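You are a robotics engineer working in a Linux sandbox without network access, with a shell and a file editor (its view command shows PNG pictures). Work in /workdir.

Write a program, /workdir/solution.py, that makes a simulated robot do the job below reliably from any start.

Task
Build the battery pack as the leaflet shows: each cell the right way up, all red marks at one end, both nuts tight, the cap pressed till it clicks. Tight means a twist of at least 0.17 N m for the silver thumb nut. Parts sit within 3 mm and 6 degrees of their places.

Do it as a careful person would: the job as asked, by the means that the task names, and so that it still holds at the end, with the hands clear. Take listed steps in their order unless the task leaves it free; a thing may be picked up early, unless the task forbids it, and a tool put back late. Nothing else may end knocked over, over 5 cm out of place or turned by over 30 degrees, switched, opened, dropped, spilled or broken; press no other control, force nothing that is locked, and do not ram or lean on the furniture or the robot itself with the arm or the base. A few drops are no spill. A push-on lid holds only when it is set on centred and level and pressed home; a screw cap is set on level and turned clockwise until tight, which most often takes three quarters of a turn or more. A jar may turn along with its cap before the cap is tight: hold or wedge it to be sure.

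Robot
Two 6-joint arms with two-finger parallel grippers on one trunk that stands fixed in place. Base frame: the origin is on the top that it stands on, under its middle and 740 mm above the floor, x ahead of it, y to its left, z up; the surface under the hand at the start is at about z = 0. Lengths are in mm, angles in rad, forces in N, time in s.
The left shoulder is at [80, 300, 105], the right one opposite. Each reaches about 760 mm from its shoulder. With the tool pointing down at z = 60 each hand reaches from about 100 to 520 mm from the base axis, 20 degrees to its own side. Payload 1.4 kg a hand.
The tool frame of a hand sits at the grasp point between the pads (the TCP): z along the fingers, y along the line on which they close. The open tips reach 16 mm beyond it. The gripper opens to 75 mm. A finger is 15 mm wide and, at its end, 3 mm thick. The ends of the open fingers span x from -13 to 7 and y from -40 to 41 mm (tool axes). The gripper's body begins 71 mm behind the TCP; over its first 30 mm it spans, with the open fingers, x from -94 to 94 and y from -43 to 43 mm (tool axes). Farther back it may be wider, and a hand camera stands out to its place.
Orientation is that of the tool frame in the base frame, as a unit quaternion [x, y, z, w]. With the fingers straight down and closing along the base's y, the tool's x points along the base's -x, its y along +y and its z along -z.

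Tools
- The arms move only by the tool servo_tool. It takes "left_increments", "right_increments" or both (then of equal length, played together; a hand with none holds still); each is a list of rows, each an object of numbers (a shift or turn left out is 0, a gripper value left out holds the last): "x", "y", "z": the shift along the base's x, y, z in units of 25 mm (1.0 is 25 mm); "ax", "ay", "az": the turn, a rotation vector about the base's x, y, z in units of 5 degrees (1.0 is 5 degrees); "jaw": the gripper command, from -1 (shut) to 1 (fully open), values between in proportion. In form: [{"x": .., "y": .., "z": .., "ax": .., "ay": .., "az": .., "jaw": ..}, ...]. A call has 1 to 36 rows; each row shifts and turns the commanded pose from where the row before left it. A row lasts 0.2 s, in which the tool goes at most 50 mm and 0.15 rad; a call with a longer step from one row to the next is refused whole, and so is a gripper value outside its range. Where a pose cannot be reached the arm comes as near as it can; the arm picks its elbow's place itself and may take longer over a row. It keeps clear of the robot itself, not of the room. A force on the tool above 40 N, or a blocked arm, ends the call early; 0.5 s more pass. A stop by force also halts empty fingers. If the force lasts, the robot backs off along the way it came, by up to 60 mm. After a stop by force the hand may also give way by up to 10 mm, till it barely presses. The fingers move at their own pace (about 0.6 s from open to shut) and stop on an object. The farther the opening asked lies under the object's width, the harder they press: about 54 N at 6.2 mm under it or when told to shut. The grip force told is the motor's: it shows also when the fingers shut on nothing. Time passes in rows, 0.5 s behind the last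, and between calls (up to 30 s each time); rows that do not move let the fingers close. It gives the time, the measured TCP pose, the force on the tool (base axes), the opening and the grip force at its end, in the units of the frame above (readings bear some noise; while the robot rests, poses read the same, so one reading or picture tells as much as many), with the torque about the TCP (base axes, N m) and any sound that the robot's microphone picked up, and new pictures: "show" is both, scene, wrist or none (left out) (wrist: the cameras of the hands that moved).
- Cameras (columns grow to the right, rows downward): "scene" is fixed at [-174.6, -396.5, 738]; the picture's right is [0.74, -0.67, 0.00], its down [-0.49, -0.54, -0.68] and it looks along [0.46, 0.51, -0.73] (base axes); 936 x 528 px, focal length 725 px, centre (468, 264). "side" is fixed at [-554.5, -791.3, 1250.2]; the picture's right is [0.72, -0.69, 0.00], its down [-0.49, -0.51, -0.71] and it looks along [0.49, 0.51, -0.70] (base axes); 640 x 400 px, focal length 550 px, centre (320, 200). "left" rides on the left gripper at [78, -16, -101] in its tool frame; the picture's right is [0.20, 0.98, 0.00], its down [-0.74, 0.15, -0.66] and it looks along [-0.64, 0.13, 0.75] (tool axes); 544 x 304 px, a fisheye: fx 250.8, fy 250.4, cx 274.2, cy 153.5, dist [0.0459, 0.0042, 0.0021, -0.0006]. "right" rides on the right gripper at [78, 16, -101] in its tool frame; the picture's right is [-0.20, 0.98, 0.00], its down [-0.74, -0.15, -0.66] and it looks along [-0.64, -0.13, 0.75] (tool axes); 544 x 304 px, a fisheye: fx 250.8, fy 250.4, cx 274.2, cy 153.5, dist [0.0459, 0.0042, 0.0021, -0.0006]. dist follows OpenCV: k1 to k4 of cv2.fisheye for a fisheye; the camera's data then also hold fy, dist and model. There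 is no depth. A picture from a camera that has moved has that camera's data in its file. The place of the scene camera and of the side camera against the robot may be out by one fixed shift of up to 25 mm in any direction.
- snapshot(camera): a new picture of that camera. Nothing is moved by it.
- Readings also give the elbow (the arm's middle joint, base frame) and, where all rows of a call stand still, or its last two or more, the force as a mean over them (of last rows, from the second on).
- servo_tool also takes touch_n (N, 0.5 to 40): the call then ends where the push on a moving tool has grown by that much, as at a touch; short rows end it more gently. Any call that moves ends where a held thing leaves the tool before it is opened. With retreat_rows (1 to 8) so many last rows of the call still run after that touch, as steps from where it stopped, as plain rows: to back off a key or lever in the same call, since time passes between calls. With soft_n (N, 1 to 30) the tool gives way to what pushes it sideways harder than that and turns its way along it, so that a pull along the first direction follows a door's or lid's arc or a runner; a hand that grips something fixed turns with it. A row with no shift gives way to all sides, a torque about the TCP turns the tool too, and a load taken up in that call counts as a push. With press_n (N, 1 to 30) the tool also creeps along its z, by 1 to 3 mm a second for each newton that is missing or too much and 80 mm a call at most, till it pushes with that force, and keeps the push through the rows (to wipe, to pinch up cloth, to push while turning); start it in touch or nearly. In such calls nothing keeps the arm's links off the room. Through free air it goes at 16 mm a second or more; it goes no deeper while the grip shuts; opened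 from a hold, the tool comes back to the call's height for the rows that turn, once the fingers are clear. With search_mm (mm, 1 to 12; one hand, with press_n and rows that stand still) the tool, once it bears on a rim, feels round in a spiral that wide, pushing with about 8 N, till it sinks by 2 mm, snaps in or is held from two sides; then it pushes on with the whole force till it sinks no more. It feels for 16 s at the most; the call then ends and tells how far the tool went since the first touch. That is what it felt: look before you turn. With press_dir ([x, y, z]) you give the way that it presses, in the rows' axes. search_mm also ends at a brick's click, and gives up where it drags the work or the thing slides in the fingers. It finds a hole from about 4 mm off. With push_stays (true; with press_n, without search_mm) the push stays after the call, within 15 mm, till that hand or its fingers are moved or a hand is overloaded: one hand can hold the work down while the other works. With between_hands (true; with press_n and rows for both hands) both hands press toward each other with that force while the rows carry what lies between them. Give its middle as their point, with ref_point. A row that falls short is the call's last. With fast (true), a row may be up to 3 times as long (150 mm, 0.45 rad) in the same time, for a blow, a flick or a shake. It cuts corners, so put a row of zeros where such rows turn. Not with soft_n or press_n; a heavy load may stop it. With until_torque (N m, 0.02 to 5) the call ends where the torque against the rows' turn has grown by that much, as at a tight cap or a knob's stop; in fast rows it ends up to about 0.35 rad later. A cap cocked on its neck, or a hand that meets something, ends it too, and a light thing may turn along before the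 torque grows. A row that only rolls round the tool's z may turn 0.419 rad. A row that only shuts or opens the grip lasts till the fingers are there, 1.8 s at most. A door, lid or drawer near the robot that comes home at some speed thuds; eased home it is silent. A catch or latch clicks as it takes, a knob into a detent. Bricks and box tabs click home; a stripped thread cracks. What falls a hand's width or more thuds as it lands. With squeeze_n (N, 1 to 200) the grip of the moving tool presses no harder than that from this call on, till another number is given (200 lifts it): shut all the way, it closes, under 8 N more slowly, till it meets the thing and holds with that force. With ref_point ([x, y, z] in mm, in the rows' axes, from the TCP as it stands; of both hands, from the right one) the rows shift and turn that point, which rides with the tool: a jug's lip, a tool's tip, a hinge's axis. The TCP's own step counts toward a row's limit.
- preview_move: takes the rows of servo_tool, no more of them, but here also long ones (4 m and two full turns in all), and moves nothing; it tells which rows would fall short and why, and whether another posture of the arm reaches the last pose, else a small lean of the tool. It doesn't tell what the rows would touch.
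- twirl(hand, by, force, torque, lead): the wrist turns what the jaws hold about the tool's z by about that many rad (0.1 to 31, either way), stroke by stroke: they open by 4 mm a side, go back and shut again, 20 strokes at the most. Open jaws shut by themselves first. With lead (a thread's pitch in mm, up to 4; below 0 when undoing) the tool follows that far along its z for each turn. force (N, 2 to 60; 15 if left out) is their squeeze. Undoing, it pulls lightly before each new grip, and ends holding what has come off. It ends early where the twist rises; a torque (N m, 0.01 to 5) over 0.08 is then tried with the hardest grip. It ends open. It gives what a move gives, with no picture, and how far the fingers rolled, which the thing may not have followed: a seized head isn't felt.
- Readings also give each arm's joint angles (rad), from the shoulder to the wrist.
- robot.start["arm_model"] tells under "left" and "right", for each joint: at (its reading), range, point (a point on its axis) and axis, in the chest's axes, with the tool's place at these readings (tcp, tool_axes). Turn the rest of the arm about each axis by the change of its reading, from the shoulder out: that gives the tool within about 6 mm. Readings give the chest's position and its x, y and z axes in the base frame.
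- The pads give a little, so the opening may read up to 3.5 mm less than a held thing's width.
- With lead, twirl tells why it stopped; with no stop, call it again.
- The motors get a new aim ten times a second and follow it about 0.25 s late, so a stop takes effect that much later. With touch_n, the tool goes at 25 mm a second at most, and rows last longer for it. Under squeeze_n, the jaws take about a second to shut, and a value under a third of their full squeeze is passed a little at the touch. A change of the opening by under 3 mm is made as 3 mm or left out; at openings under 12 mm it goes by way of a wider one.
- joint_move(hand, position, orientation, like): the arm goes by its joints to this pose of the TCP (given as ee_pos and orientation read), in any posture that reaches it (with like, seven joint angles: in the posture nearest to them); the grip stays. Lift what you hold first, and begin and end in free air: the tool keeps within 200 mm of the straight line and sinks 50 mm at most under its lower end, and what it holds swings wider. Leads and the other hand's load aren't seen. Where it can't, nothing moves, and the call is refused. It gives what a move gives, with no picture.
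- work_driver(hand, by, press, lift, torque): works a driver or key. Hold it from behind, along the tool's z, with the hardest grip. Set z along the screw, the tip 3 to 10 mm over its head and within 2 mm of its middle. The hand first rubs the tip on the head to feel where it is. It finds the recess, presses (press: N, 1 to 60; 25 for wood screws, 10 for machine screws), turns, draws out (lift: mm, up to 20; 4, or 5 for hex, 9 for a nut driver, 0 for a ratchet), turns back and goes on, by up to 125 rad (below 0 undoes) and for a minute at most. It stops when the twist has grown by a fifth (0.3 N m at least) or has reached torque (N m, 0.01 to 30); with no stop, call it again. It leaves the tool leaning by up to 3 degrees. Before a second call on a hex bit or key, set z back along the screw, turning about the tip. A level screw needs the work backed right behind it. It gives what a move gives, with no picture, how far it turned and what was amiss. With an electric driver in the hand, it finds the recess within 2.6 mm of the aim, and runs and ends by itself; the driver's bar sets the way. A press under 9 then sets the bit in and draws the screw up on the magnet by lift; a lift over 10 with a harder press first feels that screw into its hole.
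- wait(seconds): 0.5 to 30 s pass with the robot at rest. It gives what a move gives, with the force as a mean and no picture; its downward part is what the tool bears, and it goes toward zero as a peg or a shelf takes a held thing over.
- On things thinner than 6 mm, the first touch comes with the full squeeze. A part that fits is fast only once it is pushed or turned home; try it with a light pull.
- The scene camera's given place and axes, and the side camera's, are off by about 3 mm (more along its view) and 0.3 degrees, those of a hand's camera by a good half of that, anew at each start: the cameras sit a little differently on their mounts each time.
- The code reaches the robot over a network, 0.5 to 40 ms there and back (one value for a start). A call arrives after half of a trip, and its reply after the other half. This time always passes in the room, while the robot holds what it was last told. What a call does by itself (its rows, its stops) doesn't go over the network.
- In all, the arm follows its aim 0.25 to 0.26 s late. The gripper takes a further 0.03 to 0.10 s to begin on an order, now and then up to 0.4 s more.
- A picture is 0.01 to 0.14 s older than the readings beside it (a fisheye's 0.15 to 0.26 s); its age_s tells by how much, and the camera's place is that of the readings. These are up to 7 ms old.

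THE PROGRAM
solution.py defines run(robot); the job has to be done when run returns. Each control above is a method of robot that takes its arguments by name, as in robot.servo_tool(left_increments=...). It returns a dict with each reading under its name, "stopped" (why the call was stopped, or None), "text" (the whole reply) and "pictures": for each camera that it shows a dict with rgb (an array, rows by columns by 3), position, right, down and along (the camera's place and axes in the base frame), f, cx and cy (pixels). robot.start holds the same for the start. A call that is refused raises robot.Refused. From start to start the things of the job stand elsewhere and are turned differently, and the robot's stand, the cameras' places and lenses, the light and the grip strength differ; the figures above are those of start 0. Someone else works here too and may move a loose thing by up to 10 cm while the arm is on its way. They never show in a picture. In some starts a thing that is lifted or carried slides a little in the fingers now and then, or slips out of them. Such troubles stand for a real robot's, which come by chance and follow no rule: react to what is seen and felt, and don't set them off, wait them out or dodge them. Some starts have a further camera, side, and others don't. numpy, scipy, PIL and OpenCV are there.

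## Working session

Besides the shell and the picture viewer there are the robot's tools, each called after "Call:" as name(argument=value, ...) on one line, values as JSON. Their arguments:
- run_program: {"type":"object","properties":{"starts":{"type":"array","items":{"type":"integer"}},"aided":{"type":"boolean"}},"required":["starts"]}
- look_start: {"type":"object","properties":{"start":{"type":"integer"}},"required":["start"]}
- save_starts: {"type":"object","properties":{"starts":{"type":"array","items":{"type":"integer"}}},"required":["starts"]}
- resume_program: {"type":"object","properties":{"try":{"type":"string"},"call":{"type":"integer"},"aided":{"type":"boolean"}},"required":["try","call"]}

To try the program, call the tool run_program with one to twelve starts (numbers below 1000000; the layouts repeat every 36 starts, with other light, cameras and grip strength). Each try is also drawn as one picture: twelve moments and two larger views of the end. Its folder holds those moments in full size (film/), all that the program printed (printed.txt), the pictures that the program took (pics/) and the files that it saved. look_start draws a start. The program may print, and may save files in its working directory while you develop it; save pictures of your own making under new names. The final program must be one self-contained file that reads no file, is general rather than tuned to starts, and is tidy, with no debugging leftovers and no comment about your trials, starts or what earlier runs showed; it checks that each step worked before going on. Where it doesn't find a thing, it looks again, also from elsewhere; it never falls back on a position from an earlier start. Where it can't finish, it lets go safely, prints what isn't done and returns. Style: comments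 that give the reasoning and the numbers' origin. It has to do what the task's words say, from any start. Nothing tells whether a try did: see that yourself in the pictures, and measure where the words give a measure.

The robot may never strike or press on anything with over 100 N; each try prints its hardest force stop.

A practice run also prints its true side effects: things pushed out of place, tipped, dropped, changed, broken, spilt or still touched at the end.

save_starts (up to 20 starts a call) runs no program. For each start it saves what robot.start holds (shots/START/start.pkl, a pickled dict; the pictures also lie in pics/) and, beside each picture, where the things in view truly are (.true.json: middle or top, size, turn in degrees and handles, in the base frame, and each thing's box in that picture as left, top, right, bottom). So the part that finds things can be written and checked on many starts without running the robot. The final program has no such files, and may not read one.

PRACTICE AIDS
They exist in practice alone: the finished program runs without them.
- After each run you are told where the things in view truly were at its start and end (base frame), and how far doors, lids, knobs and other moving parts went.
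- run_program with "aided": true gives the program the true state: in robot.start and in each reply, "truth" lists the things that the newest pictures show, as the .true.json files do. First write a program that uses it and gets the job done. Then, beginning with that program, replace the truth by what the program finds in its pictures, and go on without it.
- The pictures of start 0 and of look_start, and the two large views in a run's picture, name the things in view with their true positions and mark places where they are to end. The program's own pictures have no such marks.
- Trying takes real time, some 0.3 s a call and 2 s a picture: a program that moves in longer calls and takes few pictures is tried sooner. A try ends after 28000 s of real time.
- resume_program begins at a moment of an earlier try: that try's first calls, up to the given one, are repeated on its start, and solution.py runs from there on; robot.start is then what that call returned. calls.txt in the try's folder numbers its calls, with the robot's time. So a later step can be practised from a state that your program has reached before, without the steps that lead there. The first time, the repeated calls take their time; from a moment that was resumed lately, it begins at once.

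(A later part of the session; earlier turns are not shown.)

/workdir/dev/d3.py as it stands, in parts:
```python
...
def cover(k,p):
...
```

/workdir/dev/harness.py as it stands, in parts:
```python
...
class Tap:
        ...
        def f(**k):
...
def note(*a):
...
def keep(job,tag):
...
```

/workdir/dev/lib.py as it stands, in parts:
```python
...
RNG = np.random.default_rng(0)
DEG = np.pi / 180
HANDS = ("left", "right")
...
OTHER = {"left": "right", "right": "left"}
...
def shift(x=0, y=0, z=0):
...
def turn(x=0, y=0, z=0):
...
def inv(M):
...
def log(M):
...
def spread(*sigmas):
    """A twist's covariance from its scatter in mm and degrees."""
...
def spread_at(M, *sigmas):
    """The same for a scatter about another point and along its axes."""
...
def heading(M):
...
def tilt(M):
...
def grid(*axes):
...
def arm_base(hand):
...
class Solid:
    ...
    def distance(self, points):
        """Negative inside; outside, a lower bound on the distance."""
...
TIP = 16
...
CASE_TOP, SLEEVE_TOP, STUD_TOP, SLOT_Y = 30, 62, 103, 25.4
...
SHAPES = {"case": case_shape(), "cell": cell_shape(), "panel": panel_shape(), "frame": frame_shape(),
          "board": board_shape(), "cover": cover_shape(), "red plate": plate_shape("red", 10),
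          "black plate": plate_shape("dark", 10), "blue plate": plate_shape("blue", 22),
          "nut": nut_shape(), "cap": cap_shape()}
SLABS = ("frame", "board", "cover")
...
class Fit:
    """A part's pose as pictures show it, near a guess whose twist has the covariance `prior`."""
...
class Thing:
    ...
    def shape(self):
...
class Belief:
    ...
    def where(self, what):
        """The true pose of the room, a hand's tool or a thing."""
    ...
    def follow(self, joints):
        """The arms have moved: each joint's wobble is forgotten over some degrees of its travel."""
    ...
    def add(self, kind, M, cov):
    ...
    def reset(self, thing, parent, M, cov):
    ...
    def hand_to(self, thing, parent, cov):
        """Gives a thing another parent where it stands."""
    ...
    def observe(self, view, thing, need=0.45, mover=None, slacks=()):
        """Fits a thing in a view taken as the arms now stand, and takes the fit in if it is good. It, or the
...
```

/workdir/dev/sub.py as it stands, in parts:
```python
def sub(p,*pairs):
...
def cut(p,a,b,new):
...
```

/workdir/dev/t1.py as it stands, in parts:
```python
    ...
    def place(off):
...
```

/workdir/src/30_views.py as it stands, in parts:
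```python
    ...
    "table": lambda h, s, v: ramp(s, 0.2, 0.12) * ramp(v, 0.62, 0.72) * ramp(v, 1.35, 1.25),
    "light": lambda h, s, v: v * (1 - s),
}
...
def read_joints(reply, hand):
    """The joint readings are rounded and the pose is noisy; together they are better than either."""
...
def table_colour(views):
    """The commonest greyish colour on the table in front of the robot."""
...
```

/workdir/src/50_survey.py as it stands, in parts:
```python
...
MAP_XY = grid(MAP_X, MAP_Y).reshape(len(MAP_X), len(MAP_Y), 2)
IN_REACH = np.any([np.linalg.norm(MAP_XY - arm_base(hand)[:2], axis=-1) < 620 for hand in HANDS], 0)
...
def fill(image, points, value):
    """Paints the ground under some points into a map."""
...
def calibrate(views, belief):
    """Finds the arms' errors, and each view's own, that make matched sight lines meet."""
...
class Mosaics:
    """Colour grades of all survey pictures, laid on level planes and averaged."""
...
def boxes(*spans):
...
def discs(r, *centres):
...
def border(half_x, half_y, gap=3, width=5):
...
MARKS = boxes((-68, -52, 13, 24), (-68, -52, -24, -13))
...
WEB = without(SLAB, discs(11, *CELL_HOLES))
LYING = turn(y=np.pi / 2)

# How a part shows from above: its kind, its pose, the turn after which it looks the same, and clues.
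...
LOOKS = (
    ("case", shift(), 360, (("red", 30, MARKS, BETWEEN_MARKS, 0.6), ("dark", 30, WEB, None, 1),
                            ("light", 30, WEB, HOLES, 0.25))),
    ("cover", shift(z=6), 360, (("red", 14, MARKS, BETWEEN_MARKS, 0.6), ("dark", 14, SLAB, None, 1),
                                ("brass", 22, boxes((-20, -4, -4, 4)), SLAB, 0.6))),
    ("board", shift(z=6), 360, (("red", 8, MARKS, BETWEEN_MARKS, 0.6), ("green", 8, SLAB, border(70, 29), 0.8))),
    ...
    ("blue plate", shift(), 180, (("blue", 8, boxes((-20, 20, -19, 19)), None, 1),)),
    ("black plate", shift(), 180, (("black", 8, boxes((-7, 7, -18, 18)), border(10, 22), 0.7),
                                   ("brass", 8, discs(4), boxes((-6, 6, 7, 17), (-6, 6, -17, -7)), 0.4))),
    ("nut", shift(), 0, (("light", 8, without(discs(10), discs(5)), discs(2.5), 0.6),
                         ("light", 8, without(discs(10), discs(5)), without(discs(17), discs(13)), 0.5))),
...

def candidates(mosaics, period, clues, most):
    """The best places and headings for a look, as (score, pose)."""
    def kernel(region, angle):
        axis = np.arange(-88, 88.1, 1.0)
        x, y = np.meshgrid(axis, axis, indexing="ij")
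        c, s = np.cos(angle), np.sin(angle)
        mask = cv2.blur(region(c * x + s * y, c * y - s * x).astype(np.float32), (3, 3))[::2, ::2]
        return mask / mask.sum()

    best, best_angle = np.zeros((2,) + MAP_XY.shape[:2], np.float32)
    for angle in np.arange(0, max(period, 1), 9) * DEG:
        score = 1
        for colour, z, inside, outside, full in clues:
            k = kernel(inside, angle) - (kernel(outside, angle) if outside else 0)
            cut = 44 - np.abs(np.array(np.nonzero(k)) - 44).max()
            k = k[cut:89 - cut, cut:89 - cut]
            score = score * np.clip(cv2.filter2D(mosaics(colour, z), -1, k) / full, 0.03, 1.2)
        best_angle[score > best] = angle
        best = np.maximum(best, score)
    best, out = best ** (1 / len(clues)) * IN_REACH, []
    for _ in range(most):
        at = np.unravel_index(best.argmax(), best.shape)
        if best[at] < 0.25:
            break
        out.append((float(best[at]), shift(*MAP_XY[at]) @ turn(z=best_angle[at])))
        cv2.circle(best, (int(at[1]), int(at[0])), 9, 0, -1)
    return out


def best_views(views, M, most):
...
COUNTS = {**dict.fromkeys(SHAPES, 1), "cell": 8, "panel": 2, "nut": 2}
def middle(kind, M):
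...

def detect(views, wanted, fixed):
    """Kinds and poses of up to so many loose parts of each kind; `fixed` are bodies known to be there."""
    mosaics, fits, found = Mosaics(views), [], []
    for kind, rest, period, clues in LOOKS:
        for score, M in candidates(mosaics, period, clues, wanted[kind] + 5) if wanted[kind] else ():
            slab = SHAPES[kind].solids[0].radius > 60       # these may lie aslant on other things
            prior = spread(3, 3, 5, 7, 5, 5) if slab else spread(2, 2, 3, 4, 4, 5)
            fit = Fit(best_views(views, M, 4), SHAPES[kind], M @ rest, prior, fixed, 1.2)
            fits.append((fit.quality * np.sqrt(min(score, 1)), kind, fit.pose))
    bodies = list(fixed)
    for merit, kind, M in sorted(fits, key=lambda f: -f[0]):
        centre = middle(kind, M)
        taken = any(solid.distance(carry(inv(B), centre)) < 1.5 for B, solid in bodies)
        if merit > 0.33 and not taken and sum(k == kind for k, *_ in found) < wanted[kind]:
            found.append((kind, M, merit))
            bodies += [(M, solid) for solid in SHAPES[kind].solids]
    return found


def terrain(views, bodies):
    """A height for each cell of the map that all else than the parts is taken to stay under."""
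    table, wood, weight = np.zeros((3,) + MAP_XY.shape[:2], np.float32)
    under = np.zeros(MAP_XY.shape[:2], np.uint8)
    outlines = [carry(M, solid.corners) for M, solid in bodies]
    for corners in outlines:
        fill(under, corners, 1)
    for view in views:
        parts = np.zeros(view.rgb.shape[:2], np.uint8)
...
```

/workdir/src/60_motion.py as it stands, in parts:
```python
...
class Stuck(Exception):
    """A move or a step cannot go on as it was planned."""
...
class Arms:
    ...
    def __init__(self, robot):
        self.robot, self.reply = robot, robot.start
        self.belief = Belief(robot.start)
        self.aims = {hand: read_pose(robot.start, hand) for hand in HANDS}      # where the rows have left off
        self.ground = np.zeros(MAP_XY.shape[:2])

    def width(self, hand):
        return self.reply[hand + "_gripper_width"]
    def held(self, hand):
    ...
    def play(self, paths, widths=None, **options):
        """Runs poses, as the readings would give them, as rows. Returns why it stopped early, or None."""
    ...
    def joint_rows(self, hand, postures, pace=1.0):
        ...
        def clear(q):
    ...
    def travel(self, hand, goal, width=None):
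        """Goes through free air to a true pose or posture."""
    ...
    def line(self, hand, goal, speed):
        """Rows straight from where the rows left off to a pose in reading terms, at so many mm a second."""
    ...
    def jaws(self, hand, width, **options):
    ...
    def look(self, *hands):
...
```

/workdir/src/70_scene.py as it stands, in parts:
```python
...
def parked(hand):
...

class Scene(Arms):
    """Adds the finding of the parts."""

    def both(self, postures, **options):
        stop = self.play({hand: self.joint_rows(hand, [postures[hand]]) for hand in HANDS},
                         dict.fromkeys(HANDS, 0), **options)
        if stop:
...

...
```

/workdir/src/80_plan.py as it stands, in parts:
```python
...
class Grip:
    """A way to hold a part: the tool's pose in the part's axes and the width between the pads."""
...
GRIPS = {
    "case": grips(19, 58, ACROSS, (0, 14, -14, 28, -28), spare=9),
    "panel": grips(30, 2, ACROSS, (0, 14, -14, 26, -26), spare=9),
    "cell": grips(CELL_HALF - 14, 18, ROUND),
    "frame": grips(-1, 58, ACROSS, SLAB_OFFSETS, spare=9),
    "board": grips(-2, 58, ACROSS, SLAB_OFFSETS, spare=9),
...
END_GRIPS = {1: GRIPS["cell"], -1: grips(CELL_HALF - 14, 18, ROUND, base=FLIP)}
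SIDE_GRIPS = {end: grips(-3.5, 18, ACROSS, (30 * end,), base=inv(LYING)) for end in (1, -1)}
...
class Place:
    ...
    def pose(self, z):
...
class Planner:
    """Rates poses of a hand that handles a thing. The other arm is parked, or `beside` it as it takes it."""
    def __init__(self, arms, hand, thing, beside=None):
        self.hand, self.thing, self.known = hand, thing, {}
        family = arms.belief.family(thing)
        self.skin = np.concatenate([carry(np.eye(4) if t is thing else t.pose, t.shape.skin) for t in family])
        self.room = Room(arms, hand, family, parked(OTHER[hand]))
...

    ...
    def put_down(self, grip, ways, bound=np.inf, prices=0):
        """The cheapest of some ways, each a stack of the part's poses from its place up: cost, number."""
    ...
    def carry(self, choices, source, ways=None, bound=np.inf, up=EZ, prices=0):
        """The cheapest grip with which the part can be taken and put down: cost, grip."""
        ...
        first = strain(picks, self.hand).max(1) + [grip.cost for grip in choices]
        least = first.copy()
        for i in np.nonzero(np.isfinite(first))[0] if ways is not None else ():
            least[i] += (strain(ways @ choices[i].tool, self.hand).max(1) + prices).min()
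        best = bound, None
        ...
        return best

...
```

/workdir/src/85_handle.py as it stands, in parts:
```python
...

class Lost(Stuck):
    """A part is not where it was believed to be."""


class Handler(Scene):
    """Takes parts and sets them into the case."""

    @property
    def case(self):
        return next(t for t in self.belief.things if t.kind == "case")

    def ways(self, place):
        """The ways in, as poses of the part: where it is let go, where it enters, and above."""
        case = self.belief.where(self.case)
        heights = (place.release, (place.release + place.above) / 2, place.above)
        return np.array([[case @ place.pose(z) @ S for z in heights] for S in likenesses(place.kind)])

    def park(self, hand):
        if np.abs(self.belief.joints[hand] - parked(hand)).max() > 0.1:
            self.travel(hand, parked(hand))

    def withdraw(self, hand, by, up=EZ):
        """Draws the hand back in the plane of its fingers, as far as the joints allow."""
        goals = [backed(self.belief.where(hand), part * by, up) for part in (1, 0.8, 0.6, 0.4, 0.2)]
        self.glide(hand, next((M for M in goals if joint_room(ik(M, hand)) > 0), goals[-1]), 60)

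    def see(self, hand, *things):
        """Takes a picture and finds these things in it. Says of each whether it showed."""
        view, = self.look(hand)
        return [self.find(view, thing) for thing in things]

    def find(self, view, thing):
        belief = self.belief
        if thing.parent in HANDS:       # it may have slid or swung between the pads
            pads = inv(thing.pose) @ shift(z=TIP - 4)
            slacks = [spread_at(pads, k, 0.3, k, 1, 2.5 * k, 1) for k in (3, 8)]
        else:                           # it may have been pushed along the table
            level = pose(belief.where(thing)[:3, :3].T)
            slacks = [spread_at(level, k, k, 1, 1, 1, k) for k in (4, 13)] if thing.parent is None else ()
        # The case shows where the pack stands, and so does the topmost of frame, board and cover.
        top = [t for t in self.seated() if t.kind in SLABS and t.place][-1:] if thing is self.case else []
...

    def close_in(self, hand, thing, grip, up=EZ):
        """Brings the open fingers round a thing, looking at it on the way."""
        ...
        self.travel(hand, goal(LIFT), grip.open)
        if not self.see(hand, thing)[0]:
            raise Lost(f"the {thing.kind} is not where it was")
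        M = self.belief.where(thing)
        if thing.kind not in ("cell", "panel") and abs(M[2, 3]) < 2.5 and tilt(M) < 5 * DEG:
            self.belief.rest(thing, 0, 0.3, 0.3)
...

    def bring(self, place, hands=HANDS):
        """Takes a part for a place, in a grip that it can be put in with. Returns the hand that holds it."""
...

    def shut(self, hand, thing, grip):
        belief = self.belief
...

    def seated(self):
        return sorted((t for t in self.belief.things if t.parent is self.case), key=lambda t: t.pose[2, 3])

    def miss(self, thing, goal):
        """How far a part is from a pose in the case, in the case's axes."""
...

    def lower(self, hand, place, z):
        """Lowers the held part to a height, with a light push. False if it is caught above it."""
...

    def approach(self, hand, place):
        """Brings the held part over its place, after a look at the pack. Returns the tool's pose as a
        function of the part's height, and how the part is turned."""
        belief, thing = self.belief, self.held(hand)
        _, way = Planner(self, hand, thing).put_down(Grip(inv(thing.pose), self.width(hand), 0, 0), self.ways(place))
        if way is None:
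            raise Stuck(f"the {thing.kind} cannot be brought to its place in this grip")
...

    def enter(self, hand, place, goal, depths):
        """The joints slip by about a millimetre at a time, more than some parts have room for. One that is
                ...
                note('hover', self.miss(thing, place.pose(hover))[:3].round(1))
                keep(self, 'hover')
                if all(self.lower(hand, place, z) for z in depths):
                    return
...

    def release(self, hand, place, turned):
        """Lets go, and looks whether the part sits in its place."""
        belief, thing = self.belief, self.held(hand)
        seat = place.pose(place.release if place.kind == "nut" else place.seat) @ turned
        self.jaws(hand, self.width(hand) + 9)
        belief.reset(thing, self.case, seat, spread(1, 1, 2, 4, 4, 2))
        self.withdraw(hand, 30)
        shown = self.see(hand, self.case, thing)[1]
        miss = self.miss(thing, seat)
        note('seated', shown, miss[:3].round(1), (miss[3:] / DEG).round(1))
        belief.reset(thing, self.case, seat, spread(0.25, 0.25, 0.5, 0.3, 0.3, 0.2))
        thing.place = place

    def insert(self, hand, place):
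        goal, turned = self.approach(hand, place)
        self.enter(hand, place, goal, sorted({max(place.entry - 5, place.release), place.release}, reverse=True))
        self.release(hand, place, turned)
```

```bash
cd /workdir && cp -r src src_bak1 && ./py - <<'E'
from sub import *
sub('30_views.py',('''    "light": lambda h, s, v: v * (1 - s),''','''    "light": lambda h, s, v: v * (1 - s), "bright": lambda h, s, v: v,'''))
cut('50_survey.py','''    ("black plate", shift(), 180,''','''    ("nut", shift(), 0,''','''    ("black plate", shift(), 180, (("black", 12, boxes((-7, 7, -16, 16)), border(10, 22), 0.6),
                                   ("brass", 12, discs(4), PLATE_ENDS, 0.3), ALONE)),
    ("black plate", shift(), 180, (("black", 12, PLATE_ENDS, None, 0.6), ("bright", 12, discs(4), PLATE_ENDS, 0.35),
                                   ("copper", 12, border(7, 16, 0, 7), PLATE_ENDS, 0.25), ALONE)),      # in a glare
''')
sub('50_survey.py',('LYING = turn(y=np.pi / 2)\n','''PLATE_ENDS = boxes((-6, 6, 7, 16), (-6, 6, -16, -7))
ALONE = ("table", 12, border(10, 22, 6), boxes((-10, 10, -22, 22)), 0.7)
LYING = turn(y=np.pi / 2)
'''),
('def candidates(mosaics, period, clues, most):','def candidates(mosaics, period, clues, most, within=IN_REACH):'),('* IN_REACH, []','* within, []'))
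cut('50_survey.py','def detect(views','def terrain(','''def detect(mosaics, wanted, fixed, doubt):
    """Kinds and poses of up to so many loose parts of each kind. `fixed` are bodies known to be there, and
    `doubt` tells how good a fit has to be for a kind at a pose."""
    fits, found, bodies = [], [], list(fixed)
    for kind, rest, period, clues in LOOKS:
        for score, M in candidates(mosaics, period, clues, wanted[kind] + 5) if wanted[kind] else ():
            slab = SHAPES[kind].solids[0].radius > 60       # these may lie aslant on other things
            prior = spread(3, 3, 5, 7, 5, 5) if slab else spread(2, 2, 3, 4, 4, 5)
            fit = Fit(best_views(mosaics.views, M, 4), SHAPES[kind], M @ rest, prior, fixed, 1.2)
            fits.append((fit.quality * np.sqrt(min(score, 1)), kind, fit.pose))
    for merit, kind, M in sorted(fits, key=lambda f: -f[0]):
        centre = middle(kind, M)
        taken = any(solid.distance(carry(inv(B), centre)) < 1.5 for B, solid in bodies)
        if merit > doubt(kind, M) and not taken and sum(k == kind for k, *_ in found) < wanted[kind]:
            found.append((kind, M, merit))
            bodies += [(M, solid) for solid in SHAPES[kind].solids]
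    return found


''')
sub('60_motion.py',('''        self.ground = np.zeros(MAP_XY.shape[:2])
''','''        self.ground = np.zeros(MAP_XY.shape[:2])
        self.failures = 0       # in the step at hand
'''))
cut('70_scene.py','class Scene(Arms):','@@END@@','') if 0 else None
s=open('src/70_scene.py').read()
s=s[:s.index('class Scene(Arms):')]+'''class Lost(Stuck):
    """A part is not where it was believed to be."""


class Scene(Arms):
    """Adds the finding of the parts."""

    def __init__(self, robot):
        super().__init__(robot)
        self.bare = self.ground == 0
        self.refuted = []       # kinds and places where a close look showed nothing
        self.missing = dict.fromkeys(COUNTS, 0)     # how often a kind was sought in vain

    @property
    def case(self):
        return next((t for t in self.belief.things if t.kind == "case"), None)

    def loose(self, kind=None):
        return [t for t in self.belief.things if t.parent is None and t.kind != "case" and kind in (None, t.kind)]

    def seated(self):
        return sorted((t for t in self.belief.things if t.place), key=lambda t: t.pose[2, 3])

    def top(self):
        """What shows best where the pack stands: the topmost of case, frame, board and cover."""
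        return ([self.case] + [t for t in self.seated() if t.kind in SLABS])[-1]

    def see(self, hand, *things):
        """Takes a picture and finds these things in it. Says of each whether it showed."""
        view, = self.look(hand)
        return [self.find(view, thing) for thing in things]

    def find(self, view, thing):
        belief = self.belief
        if thing.parent in HANDS:       # it may have slid or swung between the pads
            pads = inv(thing.pose) @ shift(z=TIP - 4)
            slacks = [spread_at(pads, k, 0.3, k, 1, 2.5 * k, 1) for k in (3, 8)]
        elif thing.parent is None:      # it may have been pushed along the table
            slacks = [spread_at(pose(belief.where(thing)[:3, :3].T), k, k, 1, 1, 1, k) for k in (4, 13)]
        else:                           # it may be caught above its seat
            slacks = [spread(1.5, 1.5, k, 4, 4, 3) for k in (3, 9)]
        shown = (thing is self.case and self.top() is not thing
                 and belief.observe(view, self.top(), mover=thing, slacks=slacks).good)
        return belief.observe(view, thing, slacks=() if shown else slacks).good or shown

    def both(self, postures):
        stop = self.play({hand: self.joint_rows(hand, [postures[hand]]) for hand in HANDS}, dict.fromkeys(HANDS, 0))
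        if stop:
            raise Stuck(f"the arms stopped while looking round: {stop}")

    def look_round(self):
        """Pictures of the whole table; each further time from other places."""
        belief, views, high, swing = self.belief, [], np.array([0.2, -0.35, 1.45, 0, 0]), np.zeros(6)
        if belief.white:
            swing[0] = RNG.uniform(-0.15, 0.15)
            for hand in HANDS:
                self.travel(hand, np.r_[0, high])
        else:
            self.both({hand: np.r_[belief.joints[hand][0], high] for hand in HANDS})
        for postures in zip(*map(survey_postures, HANDS)):
            self.both(dict(zip(HANDS, postures + swing)))
            views += self.look(*HANDS)
        self.both({hand: parked(hand) for hand in HANDS})
        if belief.white:
            calibrate(views, copy.deepcopy(belief))
        else:
            belief.white = {hand: table_colour([v for v in views if v.hand == hand]) for hand in HANDS}
            calibrate(views, belief)
        for view in views:
            view.maps.clear()
        return views

    def doubt(self, kind, M):
        """Other kits have parts much like the nuts and the cap, so those have to fit well at first."""
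        again = sum(k == kind and np.linalg.norm(at - M[:2, 3]) < 15 for k, at in self.refuted)
        return {"nut": 0.66, "cap": 0.57}.get(kind, 0.36) * 0.85 ** self.missing[kind] + 0.06 * again ** 2

    def find_pack(self, mosaics):
        """Looks for the pack's red marks near where it stood, in case it has been moved."""
        belief, top = self.belief, self.top()
        old, rise = belief.where(self.case), inv(belief.where(self.case)) @ belief.where(top)
        marks = {"board": 84, "cover": 93}.get(top.kind, CASE_TOP)
        near = np.linalg.norm(MAP_XY - old[:2, 3], axis=-1) < 170
        clues = (("red", marks, MARKS, boxes((-68, -52, -8, 8)), 0.5),)
        best = 0.4, None
        for k, M in enumerate([old] + [M for _, M in candidates(mosaics, 360, clues, 10, near)]):
            others = [(M @ t.pose, solid) for t in self.seated() if t is not top for solid in t.shape.solids]
            fit = Fit(best_views(mosaics.views, M, 4), top.shape, M @ rise, spread(3, 3, 3, 1.5, 1.5, 4), others, 1.2)
            best = max(best, (fit.quality + 0.08 * (k == 0), fit.pose @ inv(rise)), key=lambda b: b[0])
        note('pack', round(best[0], 2), None if best[1] is None else log(inv(old) @ best[1]).round(2))
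        if best[1] is None:
            raise Lost("the pack is not to be seen")
        belief.reset(self.case, None, best[1], spread(3, 3, 4, 4, 4, 3))

    def survey(self):
        """Looks over the whole table and finds the pack and all loose parts anew."""
        belief = self.belief
        mosaics = Mosaics(self.look_round())
        if self.case and self.case.parent is None:
            self.find_pack(mosaics)
        for thing in self.loose():
            belief.things.remove(thing)
        wanted = {kind: n - sum(t.kind == kind for t in belief.things) for kind, n in COUNTS.items()}
        for kind, M, merit in detect(mosaics, wanted, belief.bodies(), self.doubt):
            note('found', kind, M[:3, 3].round(), round(heading(M) / DEG), round(tilt(M) / DEG), round(merit, 2))
            belief.add(kind, M, spread(3, 3, 4, 4, 4, 3))
        if not self.case:
            self.missing["case"] += 1
            raise Lost("the case is not to be seen")
        if self.case.parent is None:
            belief.rest(self.case, 0, 0.2, 0.1)
        self.ground = terrain(mosaics.views, belief.bodies())
        # What lies under a raised part is not known, and the robot's feet look like the table.
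        bare = ((self.ground == 0) & IN_REACH & (np.linalg.norm(MAP_XY, axis=-1) > 66)).astype(np.uint8)
        for corners in ([carry(belief.where(t), t.shape.corners) for t in self.loose() if belief.where(t)[2, 3] > 4.5]
                        + [arm_base(hand) + grid((-70, 60), (-110, 110), (0,)) for hand in HANDS]):
            fill(bare, corners, 0)
        self.bare = bare > 0
        # The large parts, of known size, tell the arms' errors better than specks can.
        large = [t for t in [self.top()] + self.loose("frame") + self.loose("cover")]
        for view in mosaics.views:
            belief.follow(view.joints)
            for thing in large:
                if view in best_views(mosaics.views, belief.where(thing), 6):
                    belief.observe(view, thing, 0.6)
        belief.follow({hand: read_joints(self.reply, hand) for hand in HANDS})
        self.surveyed = self.reply["t"]
'''
s=s.replace('large = [t for t in [self.top()] + self.loose("frame") + self.loose("cover")]','large = [self.top()] + self.loose("frame") + self.loose("cover")').replace('        self.surveyed = self.reply["t"]\n','')
open('src/70_scene.py','w').write(s)

sub('80_plan.py',('''        self.hand, self.thing, self.known = hand, thing, {}
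''','''        self.hand, self.thing, self.known = hand, thing, {}
        self.whim = min(arms.failures, 3)       # after a failure, chance helps to choose another grip
'''),('''        least = first.copy()
''','''        first += RNG.uniform(0, self.whim, len(first))
        least = first.copy()
'''))

cut('85_handle.py','class Lost(Stuck):','    def ways(self, place):','''class Handler(Scene):
    """Takes parts and sets them into the case."""

''')
cut('85_handle.py','    def see(self, hand, *things):','    def close_in(','')
cut('85_handle.py','    def seated(self):','    def miss(','')
sub('85_handle.py',('''    def ways(self, place):
        """The ways in, as poses of the part: where it is let go, where it enters, and above."""
        case = self.belief.where(self.case)
''','''    def ways(self, place, case=None):
        """The ways in, as poses of the part: where it is let go, where it enters, and above."""
        case = self.belief.where(self.case) if case is None else case
'''),('''        if not self.see(hand, thing)[0]:
            raise Lost(''','''        if not self.see(hand, thing)[0]:
            self.refuted.append((thing.kind, self.belief.where(thing)[:2, 3]))
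            raise Lost('''),
('''        if thing.kind not in ("cell", "panel") and abs(M[2, 3]) < 2.5 and tilt(M) < 5 * DEG:''','''        if thing.parent is None and thing.kind not in ("cell", "panel") and abs(M[2, 3]) < 2.5 and tilt(M) < 5 * DEG:'''))
cut('85_handle.py','    def bring(self','    def shut(','''    def plan(self, place, things):
        """The best of some parts for a place: cost, hand, part and grip."""
        ways, need, best, serves = self.ways(place), -1 if place.flipped else 1, (np.inf, None, None, None), {}
        for thing, hand in itertools.product(things, HANDS):
            M, planner = self.belief.where(thing), Planner(self, hand, thing)
            plans = [(0, GRIPS[thing.kind], ways)]
            if thing.kind == "cell":
                lying, upper = abs(M[2, 2]) < 0.7, int(np.sign(M[2, 2]))
                serves = serves or {h: Planner(self, h, thing).serves(END_GRIPS[need], ways) for h in HANDS}
                plans = [(0, END_GRIPS[need], ways)] if upper == need and not lying else []
                # Each hand-over changes the hand and the end that is held. Standing cells are kept for
                # the places that need none.
                for end, choices in (SIDE_GRIPS if lying else {upper: END_GRIPS[upper]}).items():
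                    plans.append((4 * (lying != place.flipped)
                                  + (8 + serves[hand] if end == need else 4 + serves[OTHER[hand]]), choices, None))
            for extra, choices, onward in plans:
                cost, grip = planner.carry(choices, M, onward, best[0] - extra)
                best = (cost + extra, hand, thing, grip) if grip else best
        return best

''')
cut('85_handle.py','    def lower(self','    def approach(','''    def lower(self, hand, place, z, slack=1.8):
        """Lowers the held part to a height, with a light push. False if it is caught above it."""
        def above():
            return self.miss(self.held(hand), place.pose(z))[2]

        self.play({hand: self.line(hand, shift(z=-above() - 2) @ self.aims[hand], 25)})
        note('lower', z, self.miss(self.held(hand), place.pose(z))[:3].round(1))
        return above() < slack

    def goes_in(self, hand, place):
        depths = {max(place.entry - 5, place.release), place.release}
        return all(self.lower(hand, place, z) for z in sorted(depths, reverse=True))

    def way_in(self, hand, place):
        """The number of the best way in for the part as it is held, or None."""
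        thing = self.held(hand)
        return Planner(self, hand, thing).put_down(Grip(inv(thing.pose), self.width(hand), 0, 0), self.ways(place))[1]

''')
sub('85_handle.py',('''        belief, thing = self.belief, self.held(hand)
        _, way = Planner(self, hand, thing).put_down(Grip(inv(thing.pose), self.width(hand), 0, 0), self.ways(place))
''','''        belief, thing, way = self.belief, self.held(hand), self.way_in(hand, place)
'''),('def enter(self, hand, place, goal, depths):','def enter(self, hand, place, goal):'),
('if all(self.lower(hand, place, z) for z in depths):','if self.goes_in(hand, place):'),("                keep(self, 'hover')\n",""))
s=open('src/85_handle.py').read()
s=s[:s.index('    def release(')]+'''    def release(self, hand, place, turned):
        """Lets go, and looks whether the part sits in its place. If not, it counts as loose again."""
        belief, thing = self.belief, self.held(hand)
        seat = place.pose(place.release if place.kind == "nut" else place.seat) @ turned
        self.jaws(hand, self.width(hand) + 9)
        belief.reset(thing, self.case, seat, spread(1, 1, 2, 4, 4, 2))
        shown = False
        for by in (30, 25, 25):
            if not shown:
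                self.withdraw(hand, by)
                shown = self.see(hand, self.case, thing)[1]
        miss = self.miss(thing, seat)
        note('seated', shown, miss[:3].round(1), (miss[3:] / DEG).round(1))
        if not shown or np.linalg.norm(miss[:2]) > 2.4 or miss[2] > 2 or np.linalg.norm(miss[3:5]) > 4.5 * DEG:
            belief.hand_to(thing, None, spread(1, 1, 1, 2, 2, 2))
            raise Stuck(f"the {thing.kind} does not sit in its place")
        belief.reset(thing, self.case, seat, spread(0.25, 0.25, 0.5, 0.3, 0.3, 0.2))
        thing.place = place

    def insert(self, hand, place):
        goal, turned = self.approach(hand, place)
        self.enter(hand, place, goal)
        self.release(hand, place, turned)
'''
open('src/85_handle.py','w').write(s)
E
cat dev/sub.py; sed -n '/def hand_over/,/def plan/p' src/85_handle.py | head -5
```

```text
def sub(p,*pairs):
    p='/workdir/src/'+p if not p.startswith('/') else p
    s=open(p).read()
    for a,b in pairs:
        assert s.count(a)==1,(p,s.count(a),a)
        s=s.replace(a,b)
    open(p,'w').write(s)
def cut(p,a,b,new):
    p='/workdir/src/'+p;s=open(p).read();i=s.index(a);j=s.index(b,i) if b else len(s)
    open(p,'w').write(s[:i]+new+s[j:])
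    def hand_over(self, giver, end, ways):
        """Holds a cell out between the arms, and the other hand takes it by its free end."""
        belief, cell, taker = self.belief, self.held(giver), OTHER[giver]
        choices, free = END_GRIPS[end], end * EZ
        shows = np.tile(np.eye(4), (6000, 1, 1))
```

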